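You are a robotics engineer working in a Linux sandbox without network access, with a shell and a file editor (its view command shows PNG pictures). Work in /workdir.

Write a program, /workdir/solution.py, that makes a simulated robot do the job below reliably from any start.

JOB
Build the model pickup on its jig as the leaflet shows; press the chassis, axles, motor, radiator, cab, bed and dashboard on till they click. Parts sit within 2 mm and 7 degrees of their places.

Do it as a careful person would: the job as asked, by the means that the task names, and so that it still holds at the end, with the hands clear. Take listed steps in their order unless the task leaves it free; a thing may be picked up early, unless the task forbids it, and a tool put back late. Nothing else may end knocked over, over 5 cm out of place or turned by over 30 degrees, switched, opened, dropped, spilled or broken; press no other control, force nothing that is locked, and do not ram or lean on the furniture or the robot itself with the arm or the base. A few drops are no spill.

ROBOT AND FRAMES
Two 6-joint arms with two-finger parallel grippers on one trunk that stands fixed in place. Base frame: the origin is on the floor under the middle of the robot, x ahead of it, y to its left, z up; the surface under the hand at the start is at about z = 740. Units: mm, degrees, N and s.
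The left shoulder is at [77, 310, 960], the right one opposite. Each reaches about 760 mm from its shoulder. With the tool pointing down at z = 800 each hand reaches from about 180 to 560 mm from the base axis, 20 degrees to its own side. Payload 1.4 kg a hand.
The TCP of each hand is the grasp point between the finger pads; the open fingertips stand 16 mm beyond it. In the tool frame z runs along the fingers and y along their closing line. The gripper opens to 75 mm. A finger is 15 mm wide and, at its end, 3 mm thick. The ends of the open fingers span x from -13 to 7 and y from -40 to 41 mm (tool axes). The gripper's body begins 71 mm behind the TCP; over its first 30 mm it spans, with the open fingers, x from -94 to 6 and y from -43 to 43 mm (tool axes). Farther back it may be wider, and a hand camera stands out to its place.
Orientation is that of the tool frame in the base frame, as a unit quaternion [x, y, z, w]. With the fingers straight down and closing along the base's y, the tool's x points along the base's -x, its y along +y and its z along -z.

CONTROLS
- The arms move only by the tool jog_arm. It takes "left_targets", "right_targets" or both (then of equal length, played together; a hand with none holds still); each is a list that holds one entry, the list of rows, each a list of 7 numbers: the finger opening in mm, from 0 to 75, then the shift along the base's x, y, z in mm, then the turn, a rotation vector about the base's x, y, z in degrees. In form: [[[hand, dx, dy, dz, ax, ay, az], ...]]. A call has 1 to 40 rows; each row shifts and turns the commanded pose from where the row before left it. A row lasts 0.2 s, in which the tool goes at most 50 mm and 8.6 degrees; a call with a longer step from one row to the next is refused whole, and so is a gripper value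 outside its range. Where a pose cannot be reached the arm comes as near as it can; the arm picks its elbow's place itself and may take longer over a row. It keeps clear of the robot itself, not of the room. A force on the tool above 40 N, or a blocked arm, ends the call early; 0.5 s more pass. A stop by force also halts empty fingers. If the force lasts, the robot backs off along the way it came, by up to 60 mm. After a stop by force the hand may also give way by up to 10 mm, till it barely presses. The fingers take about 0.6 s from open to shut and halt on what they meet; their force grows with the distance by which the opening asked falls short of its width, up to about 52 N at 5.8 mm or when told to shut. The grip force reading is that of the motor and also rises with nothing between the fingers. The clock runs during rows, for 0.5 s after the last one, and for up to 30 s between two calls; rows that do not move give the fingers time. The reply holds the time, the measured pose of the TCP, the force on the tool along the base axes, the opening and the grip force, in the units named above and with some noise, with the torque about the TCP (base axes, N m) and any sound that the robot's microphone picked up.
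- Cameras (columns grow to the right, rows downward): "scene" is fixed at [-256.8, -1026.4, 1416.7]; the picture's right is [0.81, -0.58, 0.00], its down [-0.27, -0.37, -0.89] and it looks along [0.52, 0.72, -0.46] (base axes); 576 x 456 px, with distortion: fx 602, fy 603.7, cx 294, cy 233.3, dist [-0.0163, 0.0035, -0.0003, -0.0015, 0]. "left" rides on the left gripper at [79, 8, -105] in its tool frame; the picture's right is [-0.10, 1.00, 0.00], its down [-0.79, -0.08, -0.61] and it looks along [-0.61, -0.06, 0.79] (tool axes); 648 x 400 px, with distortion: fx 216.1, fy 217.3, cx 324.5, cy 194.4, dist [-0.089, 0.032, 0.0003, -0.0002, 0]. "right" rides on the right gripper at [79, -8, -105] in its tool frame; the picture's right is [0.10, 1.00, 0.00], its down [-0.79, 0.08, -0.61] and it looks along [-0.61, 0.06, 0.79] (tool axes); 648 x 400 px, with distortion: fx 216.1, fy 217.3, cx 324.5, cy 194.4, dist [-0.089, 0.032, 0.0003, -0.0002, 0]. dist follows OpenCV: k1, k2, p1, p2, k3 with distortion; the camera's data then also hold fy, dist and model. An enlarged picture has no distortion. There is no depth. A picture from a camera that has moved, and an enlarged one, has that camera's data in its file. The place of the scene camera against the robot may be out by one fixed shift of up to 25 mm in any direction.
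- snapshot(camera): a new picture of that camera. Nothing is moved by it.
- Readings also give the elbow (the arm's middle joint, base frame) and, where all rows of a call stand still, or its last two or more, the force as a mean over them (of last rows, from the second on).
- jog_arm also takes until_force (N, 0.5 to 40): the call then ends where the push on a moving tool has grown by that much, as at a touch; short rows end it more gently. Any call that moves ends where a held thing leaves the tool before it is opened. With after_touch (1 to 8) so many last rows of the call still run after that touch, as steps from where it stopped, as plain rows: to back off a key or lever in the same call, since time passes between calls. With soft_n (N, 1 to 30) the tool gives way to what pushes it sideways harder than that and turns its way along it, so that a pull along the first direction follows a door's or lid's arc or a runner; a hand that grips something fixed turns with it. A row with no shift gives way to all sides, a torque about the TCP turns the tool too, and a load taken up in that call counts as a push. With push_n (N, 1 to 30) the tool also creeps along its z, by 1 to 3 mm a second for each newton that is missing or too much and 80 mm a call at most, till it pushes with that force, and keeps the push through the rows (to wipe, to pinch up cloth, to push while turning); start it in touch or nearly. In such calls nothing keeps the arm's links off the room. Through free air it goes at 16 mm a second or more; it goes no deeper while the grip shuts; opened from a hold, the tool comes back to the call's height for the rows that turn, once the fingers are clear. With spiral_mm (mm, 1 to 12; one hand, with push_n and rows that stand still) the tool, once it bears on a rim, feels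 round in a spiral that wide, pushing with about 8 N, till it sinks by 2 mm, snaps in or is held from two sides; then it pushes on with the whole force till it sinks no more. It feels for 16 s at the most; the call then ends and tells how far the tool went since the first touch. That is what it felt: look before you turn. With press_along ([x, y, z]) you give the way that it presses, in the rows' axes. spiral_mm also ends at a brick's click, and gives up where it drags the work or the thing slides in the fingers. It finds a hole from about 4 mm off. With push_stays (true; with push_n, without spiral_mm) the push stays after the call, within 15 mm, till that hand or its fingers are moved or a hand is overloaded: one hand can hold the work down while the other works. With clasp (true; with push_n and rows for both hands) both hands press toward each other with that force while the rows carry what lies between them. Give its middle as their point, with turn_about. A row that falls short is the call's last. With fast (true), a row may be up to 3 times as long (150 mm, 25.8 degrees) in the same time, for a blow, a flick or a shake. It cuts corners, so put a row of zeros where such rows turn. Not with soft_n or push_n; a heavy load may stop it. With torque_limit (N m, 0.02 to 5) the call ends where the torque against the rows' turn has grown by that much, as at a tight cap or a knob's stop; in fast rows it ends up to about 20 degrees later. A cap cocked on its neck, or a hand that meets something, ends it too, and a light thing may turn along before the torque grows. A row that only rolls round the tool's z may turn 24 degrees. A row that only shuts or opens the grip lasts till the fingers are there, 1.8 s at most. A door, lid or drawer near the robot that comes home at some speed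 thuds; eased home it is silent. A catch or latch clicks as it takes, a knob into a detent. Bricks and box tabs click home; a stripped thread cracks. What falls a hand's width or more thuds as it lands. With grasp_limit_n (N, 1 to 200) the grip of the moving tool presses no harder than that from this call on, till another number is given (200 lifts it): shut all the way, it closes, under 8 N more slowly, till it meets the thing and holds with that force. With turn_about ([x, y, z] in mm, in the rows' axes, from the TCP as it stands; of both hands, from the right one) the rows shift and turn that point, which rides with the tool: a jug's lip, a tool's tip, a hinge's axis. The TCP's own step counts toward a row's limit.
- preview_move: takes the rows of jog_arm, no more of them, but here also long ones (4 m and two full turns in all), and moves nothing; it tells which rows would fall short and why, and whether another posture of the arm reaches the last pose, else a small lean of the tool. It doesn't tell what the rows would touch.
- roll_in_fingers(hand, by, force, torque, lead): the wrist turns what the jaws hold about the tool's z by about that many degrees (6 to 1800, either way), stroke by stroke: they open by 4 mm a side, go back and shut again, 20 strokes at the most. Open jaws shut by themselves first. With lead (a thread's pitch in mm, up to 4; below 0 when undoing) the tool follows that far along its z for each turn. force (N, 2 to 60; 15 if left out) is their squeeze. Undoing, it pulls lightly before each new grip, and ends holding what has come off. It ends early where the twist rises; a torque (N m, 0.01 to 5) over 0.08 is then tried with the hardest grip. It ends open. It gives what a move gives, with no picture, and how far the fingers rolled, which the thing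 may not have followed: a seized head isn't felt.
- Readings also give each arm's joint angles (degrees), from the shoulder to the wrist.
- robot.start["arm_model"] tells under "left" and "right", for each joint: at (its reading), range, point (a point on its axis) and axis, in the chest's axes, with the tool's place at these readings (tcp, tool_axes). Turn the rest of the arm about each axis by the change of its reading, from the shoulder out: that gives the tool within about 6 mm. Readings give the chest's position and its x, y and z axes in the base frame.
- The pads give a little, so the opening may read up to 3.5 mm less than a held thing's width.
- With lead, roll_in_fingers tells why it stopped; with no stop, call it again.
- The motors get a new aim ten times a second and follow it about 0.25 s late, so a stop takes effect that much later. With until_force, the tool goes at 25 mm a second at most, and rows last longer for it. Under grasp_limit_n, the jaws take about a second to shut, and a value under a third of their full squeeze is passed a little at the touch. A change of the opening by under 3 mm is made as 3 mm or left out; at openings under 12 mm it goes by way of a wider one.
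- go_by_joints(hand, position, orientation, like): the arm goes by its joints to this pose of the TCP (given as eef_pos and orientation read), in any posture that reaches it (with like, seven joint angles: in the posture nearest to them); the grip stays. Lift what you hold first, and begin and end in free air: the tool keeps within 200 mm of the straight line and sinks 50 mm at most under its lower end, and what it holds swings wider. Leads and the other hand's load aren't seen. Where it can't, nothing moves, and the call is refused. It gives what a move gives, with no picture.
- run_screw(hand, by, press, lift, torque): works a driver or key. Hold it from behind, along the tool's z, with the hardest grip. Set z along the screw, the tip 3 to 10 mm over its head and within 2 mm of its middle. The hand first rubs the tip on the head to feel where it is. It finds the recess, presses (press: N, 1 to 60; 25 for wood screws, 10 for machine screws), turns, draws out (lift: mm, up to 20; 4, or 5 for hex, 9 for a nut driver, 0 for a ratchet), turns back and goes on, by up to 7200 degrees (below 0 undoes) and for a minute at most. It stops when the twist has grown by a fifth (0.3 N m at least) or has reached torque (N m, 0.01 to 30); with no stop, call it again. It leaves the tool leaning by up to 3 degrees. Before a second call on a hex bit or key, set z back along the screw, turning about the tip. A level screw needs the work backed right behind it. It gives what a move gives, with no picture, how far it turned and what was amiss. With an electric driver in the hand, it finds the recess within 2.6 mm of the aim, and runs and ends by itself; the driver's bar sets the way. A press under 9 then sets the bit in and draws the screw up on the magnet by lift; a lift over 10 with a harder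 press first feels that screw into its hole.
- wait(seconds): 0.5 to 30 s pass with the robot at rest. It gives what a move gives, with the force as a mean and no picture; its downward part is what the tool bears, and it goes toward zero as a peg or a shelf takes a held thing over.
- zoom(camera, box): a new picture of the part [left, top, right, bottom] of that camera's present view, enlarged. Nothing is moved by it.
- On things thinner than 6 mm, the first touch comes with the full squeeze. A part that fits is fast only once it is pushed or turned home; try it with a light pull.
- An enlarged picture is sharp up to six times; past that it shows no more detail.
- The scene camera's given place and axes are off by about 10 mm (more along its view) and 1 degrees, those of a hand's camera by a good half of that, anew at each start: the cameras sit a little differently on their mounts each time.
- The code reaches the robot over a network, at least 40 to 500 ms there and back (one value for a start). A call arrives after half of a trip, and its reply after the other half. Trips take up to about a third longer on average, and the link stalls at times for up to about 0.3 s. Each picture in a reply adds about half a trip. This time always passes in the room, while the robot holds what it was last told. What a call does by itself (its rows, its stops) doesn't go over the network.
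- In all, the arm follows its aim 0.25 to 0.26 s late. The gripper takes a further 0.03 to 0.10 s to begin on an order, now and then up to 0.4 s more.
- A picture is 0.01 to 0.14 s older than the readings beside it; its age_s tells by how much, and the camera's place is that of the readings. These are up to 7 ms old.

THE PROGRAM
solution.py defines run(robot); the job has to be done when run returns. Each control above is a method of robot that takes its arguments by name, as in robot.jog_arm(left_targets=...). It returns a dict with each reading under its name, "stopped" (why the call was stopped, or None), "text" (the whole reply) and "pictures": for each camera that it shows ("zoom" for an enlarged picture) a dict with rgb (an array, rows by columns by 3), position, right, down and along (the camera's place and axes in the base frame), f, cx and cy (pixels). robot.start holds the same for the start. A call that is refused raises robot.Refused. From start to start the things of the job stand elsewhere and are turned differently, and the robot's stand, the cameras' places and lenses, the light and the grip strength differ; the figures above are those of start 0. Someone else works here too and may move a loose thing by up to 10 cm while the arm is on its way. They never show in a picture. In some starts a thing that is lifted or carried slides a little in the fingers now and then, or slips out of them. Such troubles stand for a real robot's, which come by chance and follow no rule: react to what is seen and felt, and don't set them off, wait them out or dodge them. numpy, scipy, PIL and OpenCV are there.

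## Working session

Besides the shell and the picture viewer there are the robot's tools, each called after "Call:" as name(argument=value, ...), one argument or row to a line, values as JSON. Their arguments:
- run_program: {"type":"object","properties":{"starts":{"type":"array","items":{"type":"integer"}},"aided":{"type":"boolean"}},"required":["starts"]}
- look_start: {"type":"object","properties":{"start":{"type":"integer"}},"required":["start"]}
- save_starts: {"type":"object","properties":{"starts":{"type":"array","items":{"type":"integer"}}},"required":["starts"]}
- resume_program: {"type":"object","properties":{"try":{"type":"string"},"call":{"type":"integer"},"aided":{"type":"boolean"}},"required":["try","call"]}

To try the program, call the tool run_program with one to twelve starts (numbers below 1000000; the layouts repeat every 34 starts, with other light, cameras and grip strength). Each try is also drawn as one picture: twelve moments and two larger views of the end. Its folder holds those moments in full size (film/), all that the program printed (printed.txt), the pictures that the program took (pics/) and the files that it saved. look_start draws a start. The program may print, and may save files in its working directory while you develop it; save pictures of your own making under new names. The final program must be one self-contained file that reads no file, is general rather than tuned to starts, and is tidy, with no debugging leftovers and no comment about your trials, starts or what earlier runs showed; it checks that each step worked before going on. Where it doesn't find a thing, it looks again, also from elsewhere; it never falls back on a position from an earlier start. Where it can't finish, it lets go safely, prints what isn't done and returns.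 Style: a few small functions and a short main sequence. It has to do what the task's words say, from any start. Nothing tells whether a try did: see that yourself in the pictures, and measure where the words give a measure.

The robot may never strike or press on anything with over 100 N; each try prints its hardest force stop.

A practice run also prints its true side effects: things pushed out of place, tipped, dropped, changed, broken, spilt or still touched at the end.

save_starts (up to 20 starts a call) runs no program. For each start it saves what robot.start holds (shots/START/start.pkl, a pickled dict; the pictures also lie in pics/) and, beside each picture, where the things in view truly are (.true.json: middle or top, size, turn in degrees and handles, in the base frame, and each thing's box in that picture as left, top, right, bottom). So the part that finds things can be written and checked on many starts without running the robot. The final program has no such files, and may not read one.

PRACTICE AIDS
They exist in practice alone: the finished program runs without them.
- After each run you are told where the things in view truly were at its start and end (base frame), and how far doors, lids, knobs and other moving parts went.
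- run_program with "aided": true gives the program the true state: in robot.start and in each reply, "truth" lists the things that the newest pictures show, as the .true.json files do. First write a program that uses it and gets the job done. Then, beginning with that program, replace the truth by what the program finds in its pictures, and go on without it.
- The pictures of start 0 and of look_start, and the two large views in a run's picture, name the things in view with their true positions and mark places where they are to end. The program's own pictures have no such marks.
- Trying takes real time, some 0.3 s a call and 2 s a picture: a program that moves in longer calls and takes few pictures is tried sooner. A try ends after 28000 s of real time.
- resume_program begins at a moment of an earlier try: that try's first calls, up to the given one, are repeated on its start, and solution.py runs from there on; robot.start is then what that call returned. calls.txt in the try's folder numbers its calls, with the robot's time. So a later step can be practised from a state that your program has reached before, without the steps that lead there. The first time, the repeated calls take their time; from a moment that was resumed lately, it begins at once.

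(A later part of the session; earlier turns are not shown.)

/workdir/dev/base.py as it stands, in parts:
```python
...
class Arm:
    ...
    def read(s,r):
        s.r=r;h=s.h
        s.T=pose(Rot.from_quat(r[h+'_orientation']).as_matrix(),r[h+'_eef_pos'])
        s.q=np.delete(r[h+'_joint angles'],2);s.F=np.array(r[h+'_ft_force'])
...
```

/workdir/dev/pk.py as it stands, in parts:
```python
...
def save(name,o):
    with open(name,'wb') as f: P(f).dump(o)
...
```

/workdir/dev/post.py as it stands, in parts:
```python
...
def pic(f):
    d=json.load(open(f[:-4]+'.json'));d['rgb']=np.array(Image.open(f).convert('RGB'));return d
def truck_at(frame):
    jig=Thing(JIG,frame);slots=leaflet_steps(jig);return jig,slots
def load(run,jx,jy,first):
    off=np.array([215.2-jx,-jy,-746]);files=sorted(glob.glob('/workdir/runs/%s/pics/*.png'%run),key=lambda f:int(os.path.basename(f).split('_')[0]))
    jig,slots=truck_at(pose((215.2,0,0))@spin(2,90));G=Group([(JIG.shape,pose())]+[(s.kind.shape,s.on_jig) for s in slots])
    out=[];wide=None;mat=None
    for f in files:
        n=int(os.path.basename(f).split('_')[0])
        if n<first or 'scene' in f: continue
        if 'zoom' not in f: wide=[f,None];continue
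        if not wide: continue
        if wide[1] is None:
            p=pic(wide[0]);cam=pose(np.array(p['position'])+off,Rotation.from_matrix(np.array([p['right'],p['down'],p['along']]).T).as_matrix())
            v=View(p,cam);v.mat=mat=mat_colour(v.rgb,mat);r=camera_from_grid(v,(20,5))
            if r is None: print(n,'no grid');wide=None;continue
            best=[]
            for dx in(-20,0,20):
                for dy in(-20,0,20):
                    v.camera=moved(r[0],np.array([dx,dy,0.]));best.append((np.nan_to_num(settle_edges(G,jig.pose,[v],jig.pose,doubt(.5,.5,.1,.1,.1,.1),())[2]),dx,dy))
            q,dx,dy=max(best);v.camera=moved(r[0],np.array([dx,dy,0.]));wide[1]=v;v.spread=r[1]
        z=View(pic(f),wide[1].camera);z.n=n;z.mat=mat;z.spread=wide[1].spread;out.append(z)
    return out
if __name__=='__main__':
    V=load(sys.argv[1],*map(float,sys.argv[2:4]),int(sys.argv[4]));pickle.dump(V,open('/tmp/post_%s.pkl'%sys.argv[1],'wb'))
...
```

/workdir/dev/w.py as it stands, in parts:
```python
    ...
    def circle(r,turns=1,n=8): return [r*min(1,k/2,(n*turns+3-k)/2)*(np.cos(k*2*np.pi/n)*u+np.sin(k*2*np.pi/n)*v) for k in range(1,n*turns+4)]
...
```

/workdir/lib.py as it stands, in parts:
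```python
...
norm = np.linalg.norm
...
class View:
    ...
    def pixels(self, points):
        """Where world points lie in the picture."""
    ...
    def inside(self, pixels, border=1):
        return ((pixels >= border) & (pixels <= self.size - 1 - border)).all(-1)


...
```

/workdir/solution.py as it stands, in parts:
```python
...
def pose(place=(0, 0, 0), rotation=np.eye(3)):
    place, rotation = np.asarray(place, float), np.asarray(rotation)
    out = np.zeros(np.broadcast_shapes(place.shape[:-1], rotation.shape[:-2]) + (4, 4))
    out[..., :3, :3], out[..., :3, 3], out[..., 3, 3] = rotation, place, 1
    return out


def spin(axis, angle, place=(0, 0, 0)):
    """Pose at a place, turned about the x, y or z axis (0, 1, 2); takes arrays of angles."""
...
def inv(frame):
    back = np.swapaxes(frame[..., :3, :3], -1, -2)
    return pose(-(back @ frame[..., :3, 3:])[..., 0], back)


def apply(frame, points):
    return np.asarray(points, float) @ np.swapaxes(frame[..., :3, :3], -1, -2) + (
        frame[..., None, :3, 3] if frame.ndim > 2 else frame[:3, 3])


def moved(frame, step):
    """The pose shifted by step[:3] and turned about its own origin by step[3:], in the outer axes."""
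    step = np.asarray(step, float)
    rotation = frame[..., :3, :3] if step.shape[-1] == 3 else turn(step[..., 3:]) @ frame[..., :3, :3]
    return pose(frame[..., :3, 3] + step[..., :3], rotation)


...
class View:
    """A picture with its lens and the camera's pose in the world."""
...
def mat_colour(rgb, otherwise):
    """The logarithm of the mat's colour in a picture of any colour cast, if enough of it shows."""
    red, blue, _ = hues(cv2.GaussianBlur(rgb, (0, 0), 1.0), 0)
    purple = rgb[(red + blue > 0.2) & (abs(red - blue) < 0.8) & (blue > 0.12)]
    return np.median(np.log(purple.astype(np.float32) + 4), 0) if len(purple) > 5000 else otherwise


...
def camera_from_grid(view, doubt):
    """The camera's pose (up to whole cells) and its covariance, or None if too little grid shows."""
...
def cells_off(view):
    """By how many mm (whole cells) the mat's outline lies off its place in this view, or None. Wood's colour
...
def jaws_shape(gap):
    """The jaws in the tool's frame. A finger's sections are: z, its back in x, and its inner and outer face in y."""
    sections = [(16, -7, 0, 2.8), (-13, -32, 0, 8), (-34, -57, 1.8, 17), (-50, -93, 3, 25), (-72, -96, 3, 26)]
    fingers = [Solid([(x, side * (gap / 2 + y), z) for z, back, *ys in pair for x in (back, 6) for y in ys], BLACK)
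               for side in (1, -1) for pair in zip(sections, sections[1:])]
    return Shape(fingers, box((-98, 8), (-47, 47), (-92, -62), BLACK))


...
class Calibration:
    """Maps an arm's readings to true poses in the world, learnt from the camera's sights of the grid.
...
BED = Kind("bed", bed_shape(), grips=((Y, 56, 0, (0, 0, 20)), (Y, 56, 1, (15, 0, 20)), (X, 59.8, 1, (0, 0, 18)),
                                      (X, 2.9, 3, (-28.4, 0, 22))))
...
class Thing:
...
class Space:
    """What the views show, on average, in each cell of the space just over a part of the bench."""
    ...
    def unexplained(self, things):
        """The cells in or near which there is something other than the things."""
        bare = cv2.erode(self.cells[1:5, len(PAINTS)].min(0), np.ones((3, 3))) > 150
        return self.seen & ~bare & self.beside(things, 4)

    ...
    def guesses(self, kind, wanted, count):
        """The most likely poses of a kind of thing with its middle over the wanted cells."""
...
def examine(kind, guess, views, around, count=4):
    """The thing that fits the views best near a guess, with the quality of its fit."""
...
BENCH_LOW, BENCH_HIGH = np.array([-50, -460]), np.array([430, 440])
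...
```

```bash
cd /workdir; sed -n '1297,1428p;1488,1558p' solution.py
```

```text
class Bench:
    """What stands on the table, and the arms' ways over it."""
    LIFTS = ((-99, 0), *itertools.product((50, 80, 115, 150), (0, 0.2)), *itertools.product((80, 130, 180), (0.4, 0.7, 1)))

    def __init__(self, arms):
        self.arms = arms
        self.things, self.clutter, self.slots = [], np.zeros((0, 3)), []
        self.suspects, self.failed_moves, self.truck_lost = [], [], False

    def all_of(self, kind):
        return [thing for thing in self.things if thing.kind is kind]

    @property
    def truck(self):
        """The jig and the parts on it."""
        return self.all_of(JIG) + [thing for thing in self.things if thing.built_in]

    @property
    def model(self):
        """The parts as they are to stand."""
        return [Thing(slot.kind, slot.place) for slot in self.slots]

    def move_truck(self, frame):
        jig, *parts = self.truck
        for part in parts:
            part.pose = frame @ inv(jig.pose) @ part.pose
        jig.pose = frame

    def add(self, things):
        self.things += things
        self.clutter = self.clutter[room_from(things, self.clutter) > 12]

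    def missing(self, kinds):
        counts = {kind: kind.count - len(self.all_of(kind)) for kind in kinds}
        return {kind: count for kind, count in counts.items() if count > 0}

    def beside(self, thing):
        """The other things, which it cannot reach into. The wheels stand in slots of the rack."""
        return [other for other in self.things if other is not thing and (other.kind, thing.kind) != (RACK, WHEEL)]

    def around(self, *but):
        return [(thing.kind.shape, thing.pose) for thing in self.things if thing not in but]

    def points(self, *but):
        return np.vstack([self.clutter, *(thing.cloud for thing in self.things if thing not in but)])

    def room_on_way(self, arm, postures, points, shapes):
        """The least room of the arm and of the shapes at its tool in these postures."""
        tools, least = arm.calibration.tool(postures, 0), 15.0
        for tool, balls in zip(tools, arm_balls(arm, postures)):
            for shape, held in shapes:
                high = points[points[:, 2] > apply(tool @ held, shape.outline)[:, 2].min() - least]
                least = min(least, room_in(shape, tool @ held, high, least), room_below(shape.outline, tool @ held))
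            high = points[points[:, 2] > balls[:, 2].min() - 70]
            least = min(least, norm(high[:, None] - balls, axis=2).min(initial=np.inf) - 55)
        return min(least, *(room_at_trunk(arm, tools, *shape).min() for shape in shapes))

    def way_to(self, arm, tool):
        """The postures on the lowest way that rises clear of things before it crosses over, or None.
        A long way leads over anything that may have been moved."""
        points, start, goal, ways = self.points(arm.load), arm.q, arm.exact_joints(tool), []
        needed = self.room_on_way(arm, np.array([start, goal]), points, arm.shapes()) - 1
        for height, share in self.LIFTS[int(norm(step_to(arm.tool, tool)[:2]) > 60):]:
            stops = [start, *(arm.raised(q, height, share) for q in (start, goal)), goal]
            legs = [np.linspace(a, b, int(abs(b - a).max() / 2.5) + 2) for a, b in zip(stops, stops[1:])]
            if joint_margin(np.vstack(legs)).min() > min(0, joint_margin(start) - 1):
                up, over, down = (self.room_on_way(arm, leg, points, arm.shapes()) for leg in legs)
                if min(up, over, down) >= min(needed - 1, 2):
                    ways.append((max(needed - up, needed - down, (14 - over) / 4), stops))
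                    if ways[-1][0] <= 0:
                        break
        if not ways:
            return None
        stops = min(ways, key=lambda way: way[0])[1]
        return [q for last, q in zip(stops, stops[1:]) if abs(q - last).max() > 0.01] or [goal]

    def travel(self, arm, tool, alone=False):
        """Moves an arm through free air to a pose, with the other one out of the way."""
        for other in self.arms:
            if other is not arm and not alone:
                self.park(other)
        for stride in (30 if arm.load else 40, 15):
            way = self.way_to(arm, tool)
            arrived = way and arm.through(way, rest=2, stride=stride)
            if arm.held_up:
                arm.straight(moved(arm.tool, 40 * Z))
                raise Mishap("the hand has met something")
            if arrived:
                return arm.anchor()
            if room_at_trunk(arm, arm.tool, *arm.shapes()[0]) < 5:
                arm.straight(moved(arm.tool, 20 * arm.calibration.base[:3, 0]))
        raise Mishap("the arm has no free way")

    def park(self, arm):
        if norm(arm.reading[:3, 3] - parked(arm)[:3, 3]) > 50:
            self.travel(arm, arm.calibration.base @ parked(arm), alone=True)

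    def vantages(self, arm, spots, distance):
        """Reachable tool poses in which the camera looks at one of the spots past the fingers, and sees some of the mat."""
        angles = np.array(list(itertools.product(range(-165, 180, 15), range(-45, 60, 15), (-30, 0, 30))))
        tools = tool_down((0, 0, 0), *angles.T)
        cameras = tools @ arm.calibration.mount
        places = np.array(spots)[:, None] - apply(cameras, [distance * unit(np.array([0, -0.45, 1]))])[:, 0]
        tools = pose(places, tools[:, :3, :3]).reshape(-1, 4, 4)
        tools = tools[(arm.margin(tools) > 5) & ((inv(arm.calibration.base) @ tools @ arm.calibration.mount)[:, 0, 3] > 175)]
        tools = tools[room_below(hand_shape(OPEN).outline, tools) > 50]
        mat = np.array([(x, y, 0) for x in range(30, 331, 60) for y in range(-330, 331, 60)])
        return tools[worth_of_sight(tools @ arm.calibration.mount, mat)[0].sum(1) > 3]

    def go_and_look(self, arm, tools, spots, views, around=(), least=0):
        """Takes a picture from the one of the poses that adds most to what the views show of the spots.
        The things around must leave more than the least share of them in sight."""
        cameras = tools @ arm.calibration.mount
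        worth, ways = worth_of_sight(cameras, spots)
        for view in views:
            known, known_ways = worth_of_sight(view.camera[None], spots)
            worth *= 1 - 0.95 * np.minimum(known, 1) * np.exp(5 * ((ways * known_ways).sum(-1) - 1))
        worth = worth.mean(1) * (1 - abs(arm.rough_joints(tools) - arm.q).max(1, initial=0) / 600)
        points, shapes, checked = self.points(), [*arm.shapes(), (hand_shape(OPEN), pose())], set()
        while worth.max(initial=0) > 0:
            k = worth.argmax()
            if k in checked and self.way_to(arm, tools[k]):
                self.travel(arm, tools[k])
                if arm.opening != OPEN:
                    arm.grip(OPEN)
                return arm.look()
            share = k not in checked and unhidden(spots, cameras[k, :3, 3], around).mean()
            worth[k] *= share > least and self.room_on_way(arm, arm.joints(tools[k:k + 1]), points, shapes) >= 15 and min(1, 1.2 * share)
            checked.add(k)
        return None


class Space:
    """What the views show, on average, in each cell of the space just over a part of the bench."""

    def __init__(self, views, low, high):
        self.low, size = np.array(low, float), tuple(np.subtract(high, low).astype(int) // CELL)
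        self.places = np.dstack(np.meshgrid(*(start + CELL * np.arange(count) for start, count in zip(low, size))))
        heights = np.arange(-MAT_THICKNESS, 49, LEVEL)
        sums = np.zeros((len(heights), size[1], size[0], len(PAINTS) + len(EDGE_WAYS) + 2), np.float32)
        for view in map(View.straightened, views):
            planes, lens = clues(view), view.lens @ inv(view.camera)[:3]
            for total, z in zip(sums, heights):
                warp = lens @ np.array([[CELL, 0, low[0]], [0, CELL, low[1]], [0, 0, z], [0, 0, 1]])
                total += cv2.warpPerspective(planes, warp, size, flags=cv2.INTER_LINEAR | cv2.WARP_INVERSE_MAP)
        means = np.moveaxis(np.array([(total[..., :-1] / (total[..., -1:] + 0.1)).astype(np.uint8) for total in sums]), -1, 1)
        self.ground, steps = ground(self.places), MAT_THICKNESS // LEVEL
        self.cells = np.ascontiguousarray(np.where(self.ground == 0, means[steps:], means[:-steps]))
        self.seen = (sums[steps, ..., -1] > 0.3) & (self.places[..., 0] > -TABLE_RIM - 12)

    def beside(self, things, margin):
        """The cells that lie by a margin outside of the things' footprints."""
        covered = np.zeros(self.seen.shape, np.uint8)
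        for thing in things:
            cv2.fillConvexPoly(covered, np.rint((thing.footprint - self.low) / CELL).astype(np.int32), 1)
        return cv2.distanceTransform(1 - covered, cv2.DIST_L2, 3) > margin / CELL

    def unexplained(self, things):
        """The cells in or near which there is something other than the things."""
        bare = cv2.erode(self.cells[1:5, len(PAINTS)].min(0), np.ones((3, 3))) > 150
        return self.seen & ~bare & self.beside(things, 4)

    def match(self, marks, yaws, cells):
        """The mean of the planes at the marks (x, y, z, plane), turned by the yaws and set at the cells."""
        turns, which = np.unique(yaws, return_inverse=True)
        dx, dy, level = np.moveaxis(np.rint(apply(spin(2, turns), marks[:, :3]) / (CELL, CELL, LEVEL)), -1, 0)
        first = len(PAINTS) + 1
        planes = np.where((marks[:, 3] >= first) & (marks[:, 3] < first + 8),
                          first + np.rint(marks[:, 3] - first + turns[:, None] / 22.5) % 8, marks[:, 3])
        offsets = (np.stack([level, planes, dy, dx], -1) @ self.cells.strides).astype(np.int32)
        total = np.zeros(np.broadcast_shapes(which.shape, cells.shape), np.int16)
        for offset in offsets.T:
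            total += self.cells.take(offset[which] + cells, mode="clip")
        return total / np.float32(255 * len(marks))

    def scores(self, kind, rest, wanted):
        """For the wanted cells, how well a kind of thing in one of its rests fits there, and at which yaw."""
        frame, marks = kind.rests[rest][0], pattern(kind, rest)
        alike = np.sum((frame @ kind.turns)[:, 2, :3] @ frame[2, :3] > 0.99)
        yaws = np.linspace(0, 360 / alike, int(np.clip(1.6 * kind.shape.radius, 36, 120) / alike) + 2)[:-1, None]
        cells = np.flatnonzero(wanted).astype(np.int32)[None]
        for every, keep in ((12, 40000), (4, 6000), (1, 6000)):
            on_edges, on_skin, beside = (self.match(some[every // 2::every], yaws, cells) for some in marks)
            score = (on_edges + 0.5 * (on_skin - beside)).ravel()
            best = np.argpartition(-score, min(keep, len(score) - 1))[:keep]
            yaws, cells = (np.broadcast_to(values, on_edges.shape).ravel()[best] for values in (yaws, cells))
        order = np.argsort(score[best])
        found = np.zeros((2, wanted.size))
        found[:, cells[order]] = score[best][order], yaws[order]
        return found.reshape(2, *wanted.shape)

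    def guesses(self, kind, wanted, count):
        """The most likely poses of a kind of thing with its middle over the wanted cells."""
        width = 2 * int(kind.shape.radius / CELL / 2) + 1
        wanted = wanted & (cv2.dilate(self.cells[1:8, main_paint(kind)].max(0), np.ones((width, width))) > 60)
        found = []
        for rest, (frame, _) in enumerate(kind.rests if wanted.any() else ()):
            score, yaw = self.scores(kind, rest, wanted)
            found += [(score[at] + 0.03 * (rest == 0), spin(2, yaw[at], (*self.places[at], self.ground[at])) @ frame)
                      for at in map(tuple, np.argwhere((score > 0.25) & (score >= cv2.dilate(score, np.ones((9, 9))))))]
        return sorted(found, key=lambda guess: -guess[0])[:count]
```

```bash
cd /workdir; python - <<'E'
import glob,os,json
fs=sorted(glob.glob('runs/070_start61/pics/*.png'),key=lambda f:int(os.path.basename(f).split('_')[0]))
print(len(fs),open(fs[600][:-4]+'.json').read()[:600])
L=[l.split() for l in open('runs/070_start61/calls.txt')]
L=[l for l in L if len(l)>=4 and l[0].isdigit()]
print(''.join({'jog_arm':'j','snapshot':'S','zoom':'z','wait':'w'}.get(l[3],'?') for l in L[1380:1600]))
print(' '.join(os.path.basename(f)[:-4].replace('_zoom','z').replace('_right','R').replace('_left','L') for f in fs if 1400<int(os.path.basename(f).split('_')[0])<2200))
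E
```

```text
1199 {"position": [481.2, 290.3, 1003.2], "right": [0.7778, 0.6275, 0.0365], "down": [0.3629, -0.4956, 0.7891], "along": [0.5132, -0.6004, -0.6132], "f": 405.9, "cx": 638.1, "cy": 386.9, "age_s": 0.048}
SzzjSzzjSwSwSwzzjSzzjSwSwSwzzjSwSwSwzzjjSzzjSwSwSwzzjSwSwSwzzjSwSwSwzzjSwSwSwzzjSwSzzjSwSwSwzzjjSzzjSzzjSzzjSwSwSwzzjSzzjSwSwSwzzjSwSwSwzzjjSzzjSwSwSwzzjSwSwSwzzjSwSwSwzzjSwSwSwzzjSwSwSwzzjSwSwSwzzjjSzzjSzzjSzzjSzzjSwSzz
1401R 1403R 1405R 1416R 1418R 1420R 1422z 1425R 1427R 1429R 1431z 1434R 1436R 1438R 1440z 1441z 1444R 1445z 1446z 1448R 1449z 1451z 1453R 1454z 1455z 1457R 1459R 1461R 1463z 1464z 1466R 1467z 1468z 1470R 1472R 1474R 1476z 1477z 1479R 1481R 1483R 1485z 1486z 1489L 1490z 1491z 1493L 1495L 1497L 1499z 1500z 1502L 1504L 1506L 1508z 1509z 1511L 1513L 1515L 1517z 1518z 1520L 1522L 1524L 1526z 1527z 1529L 1531L 1532z 1533z 1536L 1538L 1540L 1542z 1543z 1546R 1547z 1548z 1550R 1551z 1552z 1554R 1555z 1556z 1558R 1560R 1562R 1564z 1565z 1567R 1568z 1569z 1571R 1573R 1575R 1577z 1578z 1580R 1582R 1584R 1586z 1587z 1590L 1591z 1592z 1594L 1596L 1598L 1600z 1601z 1603L 1605L 1607L 1609z 1610z 1612L 1615L 1617L 1619z 1620z 1622L 1624L 1626L 1628z 1629z 1631L 1633L 1635L 1637z 1638z 1640L 1642L 1644L 1646z 1647z 1650R 1651z 1652z 1654R 1655z 1656z 1658R 1659z 1660z 1662R 1663z 1664z 1666R 1668R 1669z 1670z 1672R 1673z 1674z 1676R 1677z 1678z 1681L 1682z 1683z 1685L 1687L 1689L 1692z 1693z 1695L 1696z 1697z 1699L 1701L 1703L 1705z 1706z 1708L 1710L 1712L 1714z 1715z 1717L 1719L 1721L 1723z 1724z 1726L 1728L 1730L 1732z 1733z 1736R 1738R 1739z 1740z 1742R 1743z 1744z 1746R 1747z 1748z 1750R 1752R 1754R 1756z 1757z 1759R 1761R 1763R 1764z 1765z 1767R 1768z 1769z 1771R 1773R 1775R 1777z 1778z 1782L 1783z 1784z 1786L 1788L 1790L 1792z 1793z 1795L 1797L 1799L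 1801z 1802z 1804L 1806L 1808L 1810z 1811z 1813L 1815L 1817L 1819z 1820z 1822L 1824L 1825z 1826z 1828L 1830L 1832L 1834z 1835z 1838R 1839z 1840z 1842R 1843z 1844z 1846R 1847z 1848z 1850R 1852R 1854R 1856z 1857z 1859R 1861R 1862z 1863z 1865R 1867R 1869R 1871z 1872z 1875R 1876z 1877z 1880L 1881z 1882z 1884L 1886L 1888L 1890z 1891z 1893L 1895L 1897L 1899z 1900z 1902L 1904L 1906L 1907z 1908z 1910L 1912L 1914L 1916z 1917z 1919L 1921L 1923L 1925z 1926z 1928L 1930L 1932L 1934z 1935z 1938R 1940R 1942R 1944z 1945z 1947R 1948z 1949z 1951R 1953R 1955R 1957z 1958z 1960R 1961z 1962z 1964R 1965z 1966z 1968R 1969z 1970z 1972R 1975R 1977R 1979z 1980z 1983L 1984z 1985z 1987L 1989L 1991L 1993z 1994z 1996L 1998L 2000L 2002z 2003z 2005L 2007L 2009L 2011z 2012z 2014L 2016L 2018L 2020z 2021z 2023L 2025L 2027L 2029z 2030z 2032L 2034L 2036L 2038z 2039z 2042R 2043z 2044z 2046R 2047z 2048z 2050R 2052R 2054R 2056z 2057z 2059R 2060z 2061z 2063R 2064z 2065z 2067R 2069R 2071R 2073z 2075z 2077R 2079R 2081R 2083z 2084z 2087L 2088z 2089z 2091L 2093L 2095L 2097z 2098z 2100L 2102L 2104L 2106z 2107z 2109L 2111L 2113L 2115z 2116z 2118L 2120L 2122L 2124z 2125z 2127L 2129L 2131L 2133z 2134z 2136L 2138L 2140L 2142z 2143z 2146R 2148R 2150R 2152z 2154R 2156R 2158R 2160z 2163R 2164z 2172R 2173z 2181R 2182z 2184R 2186R 2187z 2189R 2191R 2193R 2195z 2197R 2198z
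```

```bash
cd /workdir; sed -n '267,312p' solution.py; awk 'NR>=714 && NR<=925' solution.py | grep -n "def look" ; awk '/def look\(self/,/def enlarge/' solution.py; sed -n '1187,1232p' solution.py; cat dev/lib.py 2>/dev/null | head; cat lib.py | head -5
```

```text
def camera_from_grid(view, doubt):
    """The camera's pose (up to whole cells) and its covariance, or None if too little grid shows."""
    pixels, along = grid_points(view)
    if len(pixels) < 200:
        return None
    rays = view.rays(pixels)
    points, ways, depth = on_mat_plane(view.camera, rays)
    run = abs(on_mat_plane(view.camera, view.rays(pixels + along))[0] - points)[:, :2]
    keep = (run.min(1) < 0.4 * run.max(1)) & (depth < 600) & (unit(ways)[:, 2] < -0.3)
    rays, points, axis = rays[keep], points[keep], run[keep].argmin(1)
    if len(rays) < 150:
        return None
    near = norm(points - view.camera[:3, 3], axis=1) ** -3
    best = (0.0, None, None)
    for middle in points[np.random.default_rng(0).choice(len(points), 8, p=near / near.sum())]:
        patch = norm(points - middle, axis=1) < 50
        if np.bincount(axis[patch], minlength=2).min() >= 30 and best[0] < 0.8:
            lines, used = np.zeros(len(rays)), patch.copy()
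            lines[patch], used[patch] = lines_of_patch(points[patch], axis[patch], middle)
            best = max(best, grow_grid_fit(view, rays, axis, lines, used, doubt), key=lambda fit: fit[0])
    if best[0] < 0.6:
        return None
    camera = best[1]
    camera[:2, 3] -= np.round((camera[:2, 3] - view.camera[:2, 3]) / GRID) * GRID
    return camera, best[2]


def cells_off(view):
    """By how many mm (whole cells) the mat's outline lies off its place in this view, or None. Wood's colour
    speaks only against the mat's near half, as the far one is hidden by what stands on it."""
    reach = 14
    xs = np.arange(-reach * GRID, MAT_DEPTH + reach * GRID, GRID) + GRID / 2
    ys = np.arange(-MAT_HALF_WIDTH - reach * GRID, MAT_HALF_WIDTH + reach * GRID, GRID) + GRID / 2
    pixels = view.pixels(np.stack(np.meshgrid(xs, ys, 0.0, indexing="ij"), -1)[:, :, 0])
    red, blue, green = hues(sample(view.rgb, pixels), view.mat)
    purple = sample(is_purple(view).astype(np.float32), pixels) > 0.5
    wood = (red - blue > 0.4) & (blue < -0.44) & (green > -0.55)
    whole, near = np.ones((2, MAT_DEPTH // GRID, 2 * MAT_HALF_WIDTH // GRID), np.float32)
    near[len(near) // 2:] = 0
    score = sum(cv2.matchTemplate(np.float32(votes * view.inside(pixels)), outline, cv2.TM_CCORR)
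                for votes, outline in ((purple, whole), (-1 * wood, near)))
    second, first = np.sort(score.ravel())[-2:]
    return (np.array(np.unravel_index(score.argmax(), score.shape)) - reach) * GRID if first - second > 2.5 else None


# ---------------------------------------------------------------- shapes made of convex pieces
170:    def look(self):
    def look(self):
        """A wide picture. The grid in it corrects the camera's pose and teaches the calibration."""
        for _ in range(3):
            picture = self.call("snapshot", camera=self.name)["pictures"][self.name]
            if norm(apply(self.reading, self.camera_as_told) - picture["position"]) < 0.9:
                break
            self.call("wait", seconds=0.5)
        view = View(picture, self.tool @ self.calibration.mount)
        view.hand = [(jaws_shape(round(self.gap)), self.tool)]
        view.mat = self.mat = mat_colour(view.rgb, self.mat)
        doubt = np.sqrt(np.diag(self.calibration.doubt(self.q, self.slack)))
        fit = camera_from_grid(view, (2 * doubt[2], 2 * doubt[3:].max()))
        if fit is None:
            return view
        told, view.camera = view.camera, fit[0]
        shift = cells_off(view) if doubt[:2].max() > 3.5 else np.zeros(2)
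        view.camera = told if shift is None else moved(view.camera, -np.r_[shift, 0])
        if shift is None or (abs(step_to(told, view.camera)) > 6 * np.hypot(doubt, np.sqrt(np.diag(fit[1])))).any():
            view.camera = told
            return view
        self.calibration.learn(self.q, self.slack, view.camera, fit[1])
        tool = self.calibration.tool(self.q, self.slack)
        told, scatter = tool @ self.calibration.mount, 4 * Calibration.SCATTER
        view.camera = moved(told, scatter @ np.linalg.solve(scatter + fit[1], step_to(told, view.camera)))
        self.last_sight = self.q, step_to(tool, view.camera @ inv(self.calibration.mount))
        view.sure, view.hand = True, [(jaws_shape(round(self.gap)), self.tool)]
        return view

    def enlarge(self, view, pixels):
class Thing:
    kind: Kind
    pose: np.ndarray
    quality: float = 0.0
    built_in: bool = False

    @property
    def loose(self):
        return self.kind in PARTS and not self.built_in

    @property
    def cloud(self):
        return apply(self.pose, self.kind.shape.cloud)

    @property
    def samples(self):
        """Some points all over it."""
        return apply(self.pose, self.kind.shape.cloud[::len(self.kind.shape.cloud) // 30])

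    @property
    def inner(self):
        """Points just under its skin."""
        return apply(self.pose, self.kind.shape.skin[:, :3] - 1.3 * self.kind.shape.skin[:, 3:6])

    @property
    def middle(self):
        return apply(self.pose, self.kind.shape.middle)

    @property
    def evidence(self):
        """How much of the pictures it explains; parts stand upright more often than not."""
        eyes = apply(inv(self.pose), self.middle + 500 * (spin(2, [0, 120, 240]) @ spin(1, 30))[:, :3, 2])
        length = np.mean([self.kind.shape.seen_edges(eye)[:, 3].sum() for eye in eyes])
        return (self.quality - 0.4 + 0.04 * (self.pose[2, 2] > 0.9)) * length ** 0.6

    @property
    def footprint(self):
        return cv2.convexHull(apply(self.pose, self.kind.shape.outline)[:, :2].astype(np.float32))[:, 0]

    @property
    def heights(self):
        return np.percentile(apply(self.pose, self.kind.shape.outline)[:, 2], (0, 100))


def on_mat(points, margin):
    return (abs(points[..., 0] - MAT_DEPTH / 2) < MAT_DEPTH / 2 + margin) & (abs(points[..., 1]) < MAT_HALF_WIDTH + margin)
"""Builds the model pickup on its jig.

The world frame is that of the cutting mat: the origin lies in the middle of its near edge, x points
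away from the robot, y to the left, z up from its top. The mat's grid tells where a hand's camera
truly is, and shape models of the parts, fitted to the edges in the pictures, tell where the parts are.
```

```bash
cd /workdir; python - <<'E'
import glob,os
from PIL import Image,ImageDraw
fs=sorted(glob.glob('runs/070_start61/pics/*.png'),key=lambda f:int(os.path.basename(f).split('_')[0]))
N=lambda f:int(os.path.basename(f).split('_')[0])
sel=[f for i,f in enumerate(fs[:-1]) if 1444<=N(f)<=1486 and 'zoom' not in f and 'zoom' in fs[i+1]]
sel+=[f for i,f in enumerate(fs[:-1]) if 2042<=N(f)<=2084 and 'zoom' not in f and 'zoom' in fs[i+1]]
W,H=486,300
im=Image.new('RGB',(W*4,H*4))
for i,f in enumerate(sel):
    a=Image.open(f).convert('RGB').rotate(180).resize((W,H));ImageDraw.Draw(a).text((4,4),str(N(f)),fill=(255,255,0));im.paste(a,((i%4)*W,(i//4)*H))
im.save('/tmp/s61.png')
E
```

```text
(no output)
```

View /tmp/s61.png

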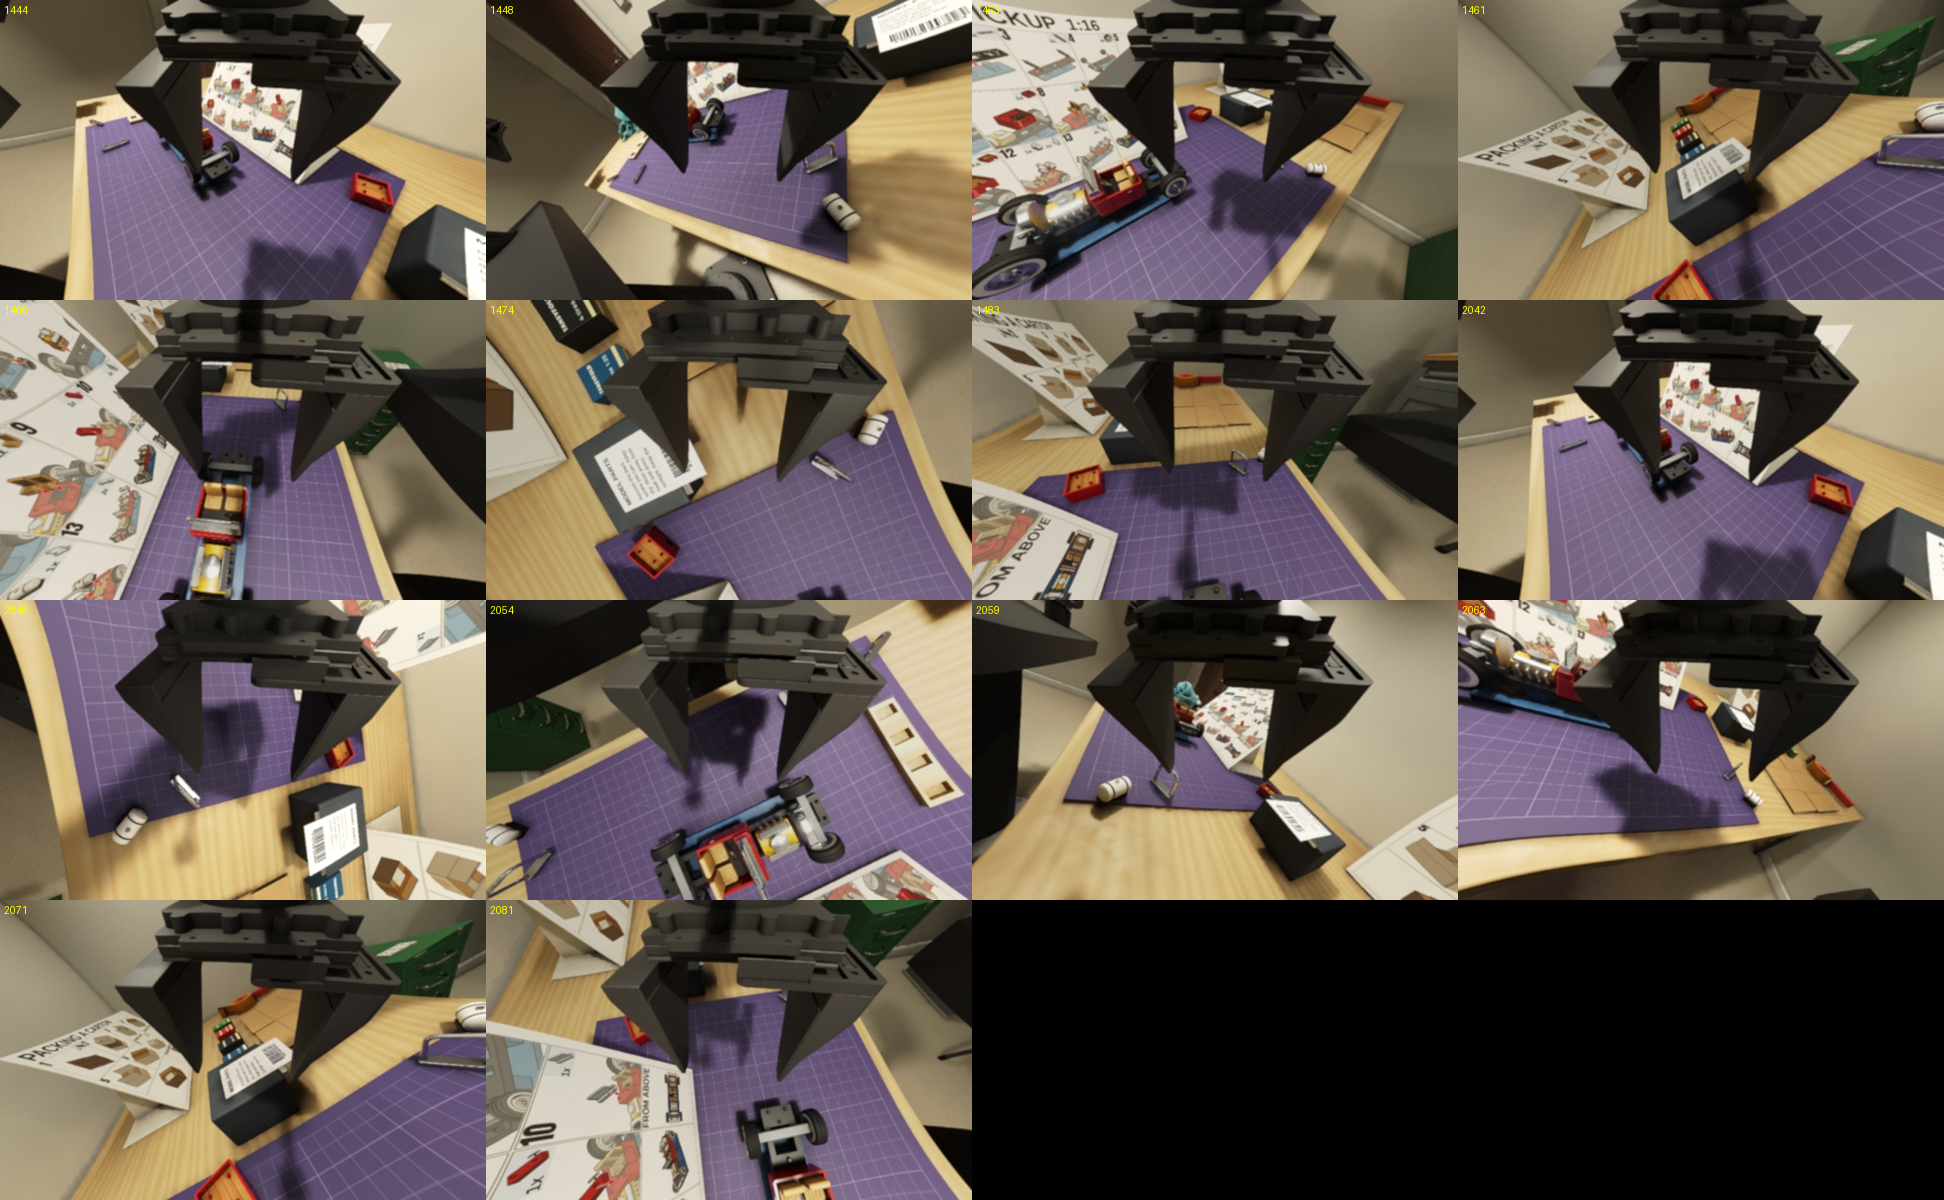

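```bash
cd /workdir/dev; cat > miss.py <<'E'
# offline: replay a survey of a plain run; usage RUN jigx jigy first last
from post import *
def survey(run,jx,jy,first,last):
    off=np.array([215.2-jx,-jy,-746]);files=sorted(glob.glob('/workdir/runs/%s/pics/*.png'%run),key=lambda f:int(os.path.basename(f).split('_')[0]))
    N=lambda f:int(os.path.basename(f).split('_')[0]);files=[f for f in files if first<=N(f)<=last and 'scene' not in f];out=[];mat=None;v=None
    for k,f in enumerate(files):
        if 'zoom' in f:
            if v is not None:
                z=View(pic(f),v.camera);z.mat=mat;z.hand=v.hand;z.sure=True;z.n=N(f);out.append(z)
            continue
        v=None
        if k+1<len(files) and 'zoom' not in files[k+1]: continue
        p=pic(f);cam=pose(np.array(p['position'])+off,Rotation.from_matrix(np.array([p['right'],p['down'],p['along']]).T).as_matrix())
        w=View(p,cam);w.mat=mat=mat_colour(w.rgb,mat);r=camera_from_grid(w,(20,5))
        if r is None: print(N(f),'no grid');continue
        w.camera=r[0];s=cells_off(w)
        if s is None: print(N(f),'no cell');continue
        w.camera=moved(w.camera,-np.r_[s,0]);w.n=N(f);w.sure=True
        c=Calibration('right' in f and -1 or 1) if 0 else None
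        w.hand=[(jaws_shape(75),w.camera@inv(MOUNTS['right' in f]))];v=w;out.append(w)
    return out
def mount(place,right,down,along): return pose(place,Rotation.from_matrix(np.array([right,down,along]).T).as_matrix())
MOUNTS={True:mount((79,-8,-105),(.1,1,0),(-.79,.08,-.61),(-.61,.06,.79)),False:mount((79,8,-105),(-.1,1,0),(-.79,-.08,-.61),(-.61,-.06,.79))}
if __name__=='__main__':
    V=survey(sys.argv[1],*map(float,sys.argv[2:4]),*map(int,sys.argv[4:6]));print(len(V),[v.n for v in V if v.dist.any()])
    jig,slots=truck_at(pose((215.2,0,0))@spin(2,90));known=[jig]+[Thing(s.kind,s.place,1,True) for s in slots[:[s.kind for s in slots].index(BED)]]
    for high in ((430,440),(500,440)):
        S=Space(V,BENCH_LOW,np.array(high));W=S.unexplained(known)
        for sc,g in S.guesses(BED,W,5):
            t=examine(BED,g,V,[(k.kind.shape,k.pose) for k in known]);print(high,'score %.2f'%sc,apply(g,BED.shape.middle),'-> q%.2f'%t.quality,t.middle,t.pose[2,2].round(2))
E
export OMP_NUM_THREADS=1 OPENBLAS_NUM_THREADS=1; (timeout 250 python miss.py 070_start61 503 -90 1444 1543 > /tmp/m1.txt 2>&1 &  timeout 250 python miss.py 070_start61 503 -90 2042 2143 > /tmp/m2.txt 2>&1; wait); cat /tmp/m1.txt /tmp/m2.txt; grep -n "BENCH_HIGH\|BENCH_LOW" ../solution.py; nproc
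```

```text
1461 no cell
1497 no cell
1524 no cell
1540 no cell
30 [1444, 1448, 1453, 1466, 1474, 1483, 1489, 1506, 1515, 1531]
(430, 440) score 0.45 [316.49 170.    13.  ] -> q0.26 [316.55 168.52  12.39] -1.0
(430, 440) score 0.45 [254.5  -21.86  13.  ] -> q0.07 [258.03 -22.17  13.41] 1.0
(430, 440) score 0.44 [350.95 182.97  28.  ] -> q0.40 [352.44 181.73  28.37] -0.0
(430, 440) score 0.43 [326.81 178.26  29.9 ] -> q0.24 [324.88 178.2   29.55] -0.03
(430, 440) score 0.43 [279.5  -22.14  13.  ] -> q0.12 [277.51 -22.94  12.26] 1.0
(500, 440) score 0.45 [316.49 170.    13.  ] -> q0.26 [316.55 168.52  12.39] -1.0
(500, 440) score 0.45 [254.5  -21.86  13.  ] -> q0.07 [258.03 -22.17  13.41] 1.0
(500, 440) score 0.44 [350.95 182.97  28.  ] -> q0.40 [352.44 181.73  28.37] -0.0
(500, 440) score 0.43 [326.81 178.26  29.9 ] -> q0.24 [324.88 178.2   29.55] -0.03
(500, 440) score 0.43 [279.5  -22.14  13.  ] -> q0.12 [277.51 -22.94  12.26] 1.0
2071 no cell
2095 no cell
36 [2042, 2046, 2054, 2059, 2063, 2081, 2087, 2104, 2113, 2122, 2131, 2140]
(430, 440) score 0.46 [362.   199.18  29.9 ] -> q0.32 [361.58 199.02  28.64] 0.07
(430, 440) score 0.45 [ 407.37 -317.02   29.9 ] -> q0.15 [ 405.78 -318.81   29.79] -0.01
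(430, 440) score 0.45 [349.18 150.49  28.  ] -> q0.24 [348.75 145.84  27.5 ] 0.01
(430, 440) score 0.44 [351.51 182.    28.  ] -> q0.33 [348.42 179.8   28.3 ] 0.04
(430, 440) score 0.43 [351.51 170.    28.  ] -> q0.35 [346.81 169.49  28.82] -0.02
(500, 440) score 0.61 [ 419.45 -313.59   13.  ] -> q0.34 [ 418.56 -313.73   13.4 ] 1.0
(500, 440) score 0.46 [362.   199.18  29.9 ] -> q0.32 [361.58 199.02  28.64] 0.07
(500, 440) score 0.45 [349.18 150.49  28.  ] -> q0.24 [348.75 145.84  27.5 ] 0.01
(500, 440) score 0.44 [351.51 182.    28.  ] -> q0.33 [348.42 179.8   28.3 ] 0.04
(500, 440) score 0.43 [351.51 170.    28.  ] -> q0.35 [346.81 169.49  28.82] -0.02
1808:BENCH_LOW, BENCH_HIGH = np.array([-50, -460]), np.array([430, 440])
1871:    views = look_over(bench, BENCH_LOW, BENCH_HIGH, 7, views)
1872:    space = Space(views, BENCH_LOW, BENCH_HIGH)
1882:    low, high = np.maximum(place[:2] - 180, BENCH_LOW).round(), np.minimum(place[:2] + 180, BENCH_HIGH).round()
1
```

```bash
cd /workdir/dev; cat > miss2.py <<'E'
from miss import *
V=survey('070_start61',503,-90,1444,1486)+survey('070_start61',503,-90,2042,2084)
tiles=[]
for v in V:
    P=np.array([(x,y,0.) for x in range(380,541,20) for y in range(-360,-259,20)]);px=v.pixels(P)
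    if v.inside(v.pixels(np.array([[430,-314,10.]]))).all():
        im=v.rgb.copy()
        for p,q in zip(px,P): cv2.circle(im,tuple(np.rint(p).astype(int).tolist()),1,(0,255,0) if q[0]!=420 else (255,255,0),-1)
        c=v.pixels(np.array([[450,-314,10.]]))[0];r=int(v.focal[0]*130/norm(v.camera[:3,3]-(450,-314,10)))
        t=cv2.resize(cv2.getRectSubPix(im,(2*r,2*r),tuple(map(float,c))),(380,380));cv2.putText(t,str(v.n),(4,14),0,.5,(255,255,0));tiles.append(t)
while len(tiles)%5: tiles.append(0*tiles[0])
Image.fromarray(np.vstack([np.hstack(tiles[i:i+5]) for i in range(0,len(tiles),5)])).save('/tmp/b61.png')
E
export OMP_NUM_THREADS=1 OPENBLAS_NUM_THREADS=1; timeout 250 python miss2.py
```

```text
1461 no cell
2071 no cell
```

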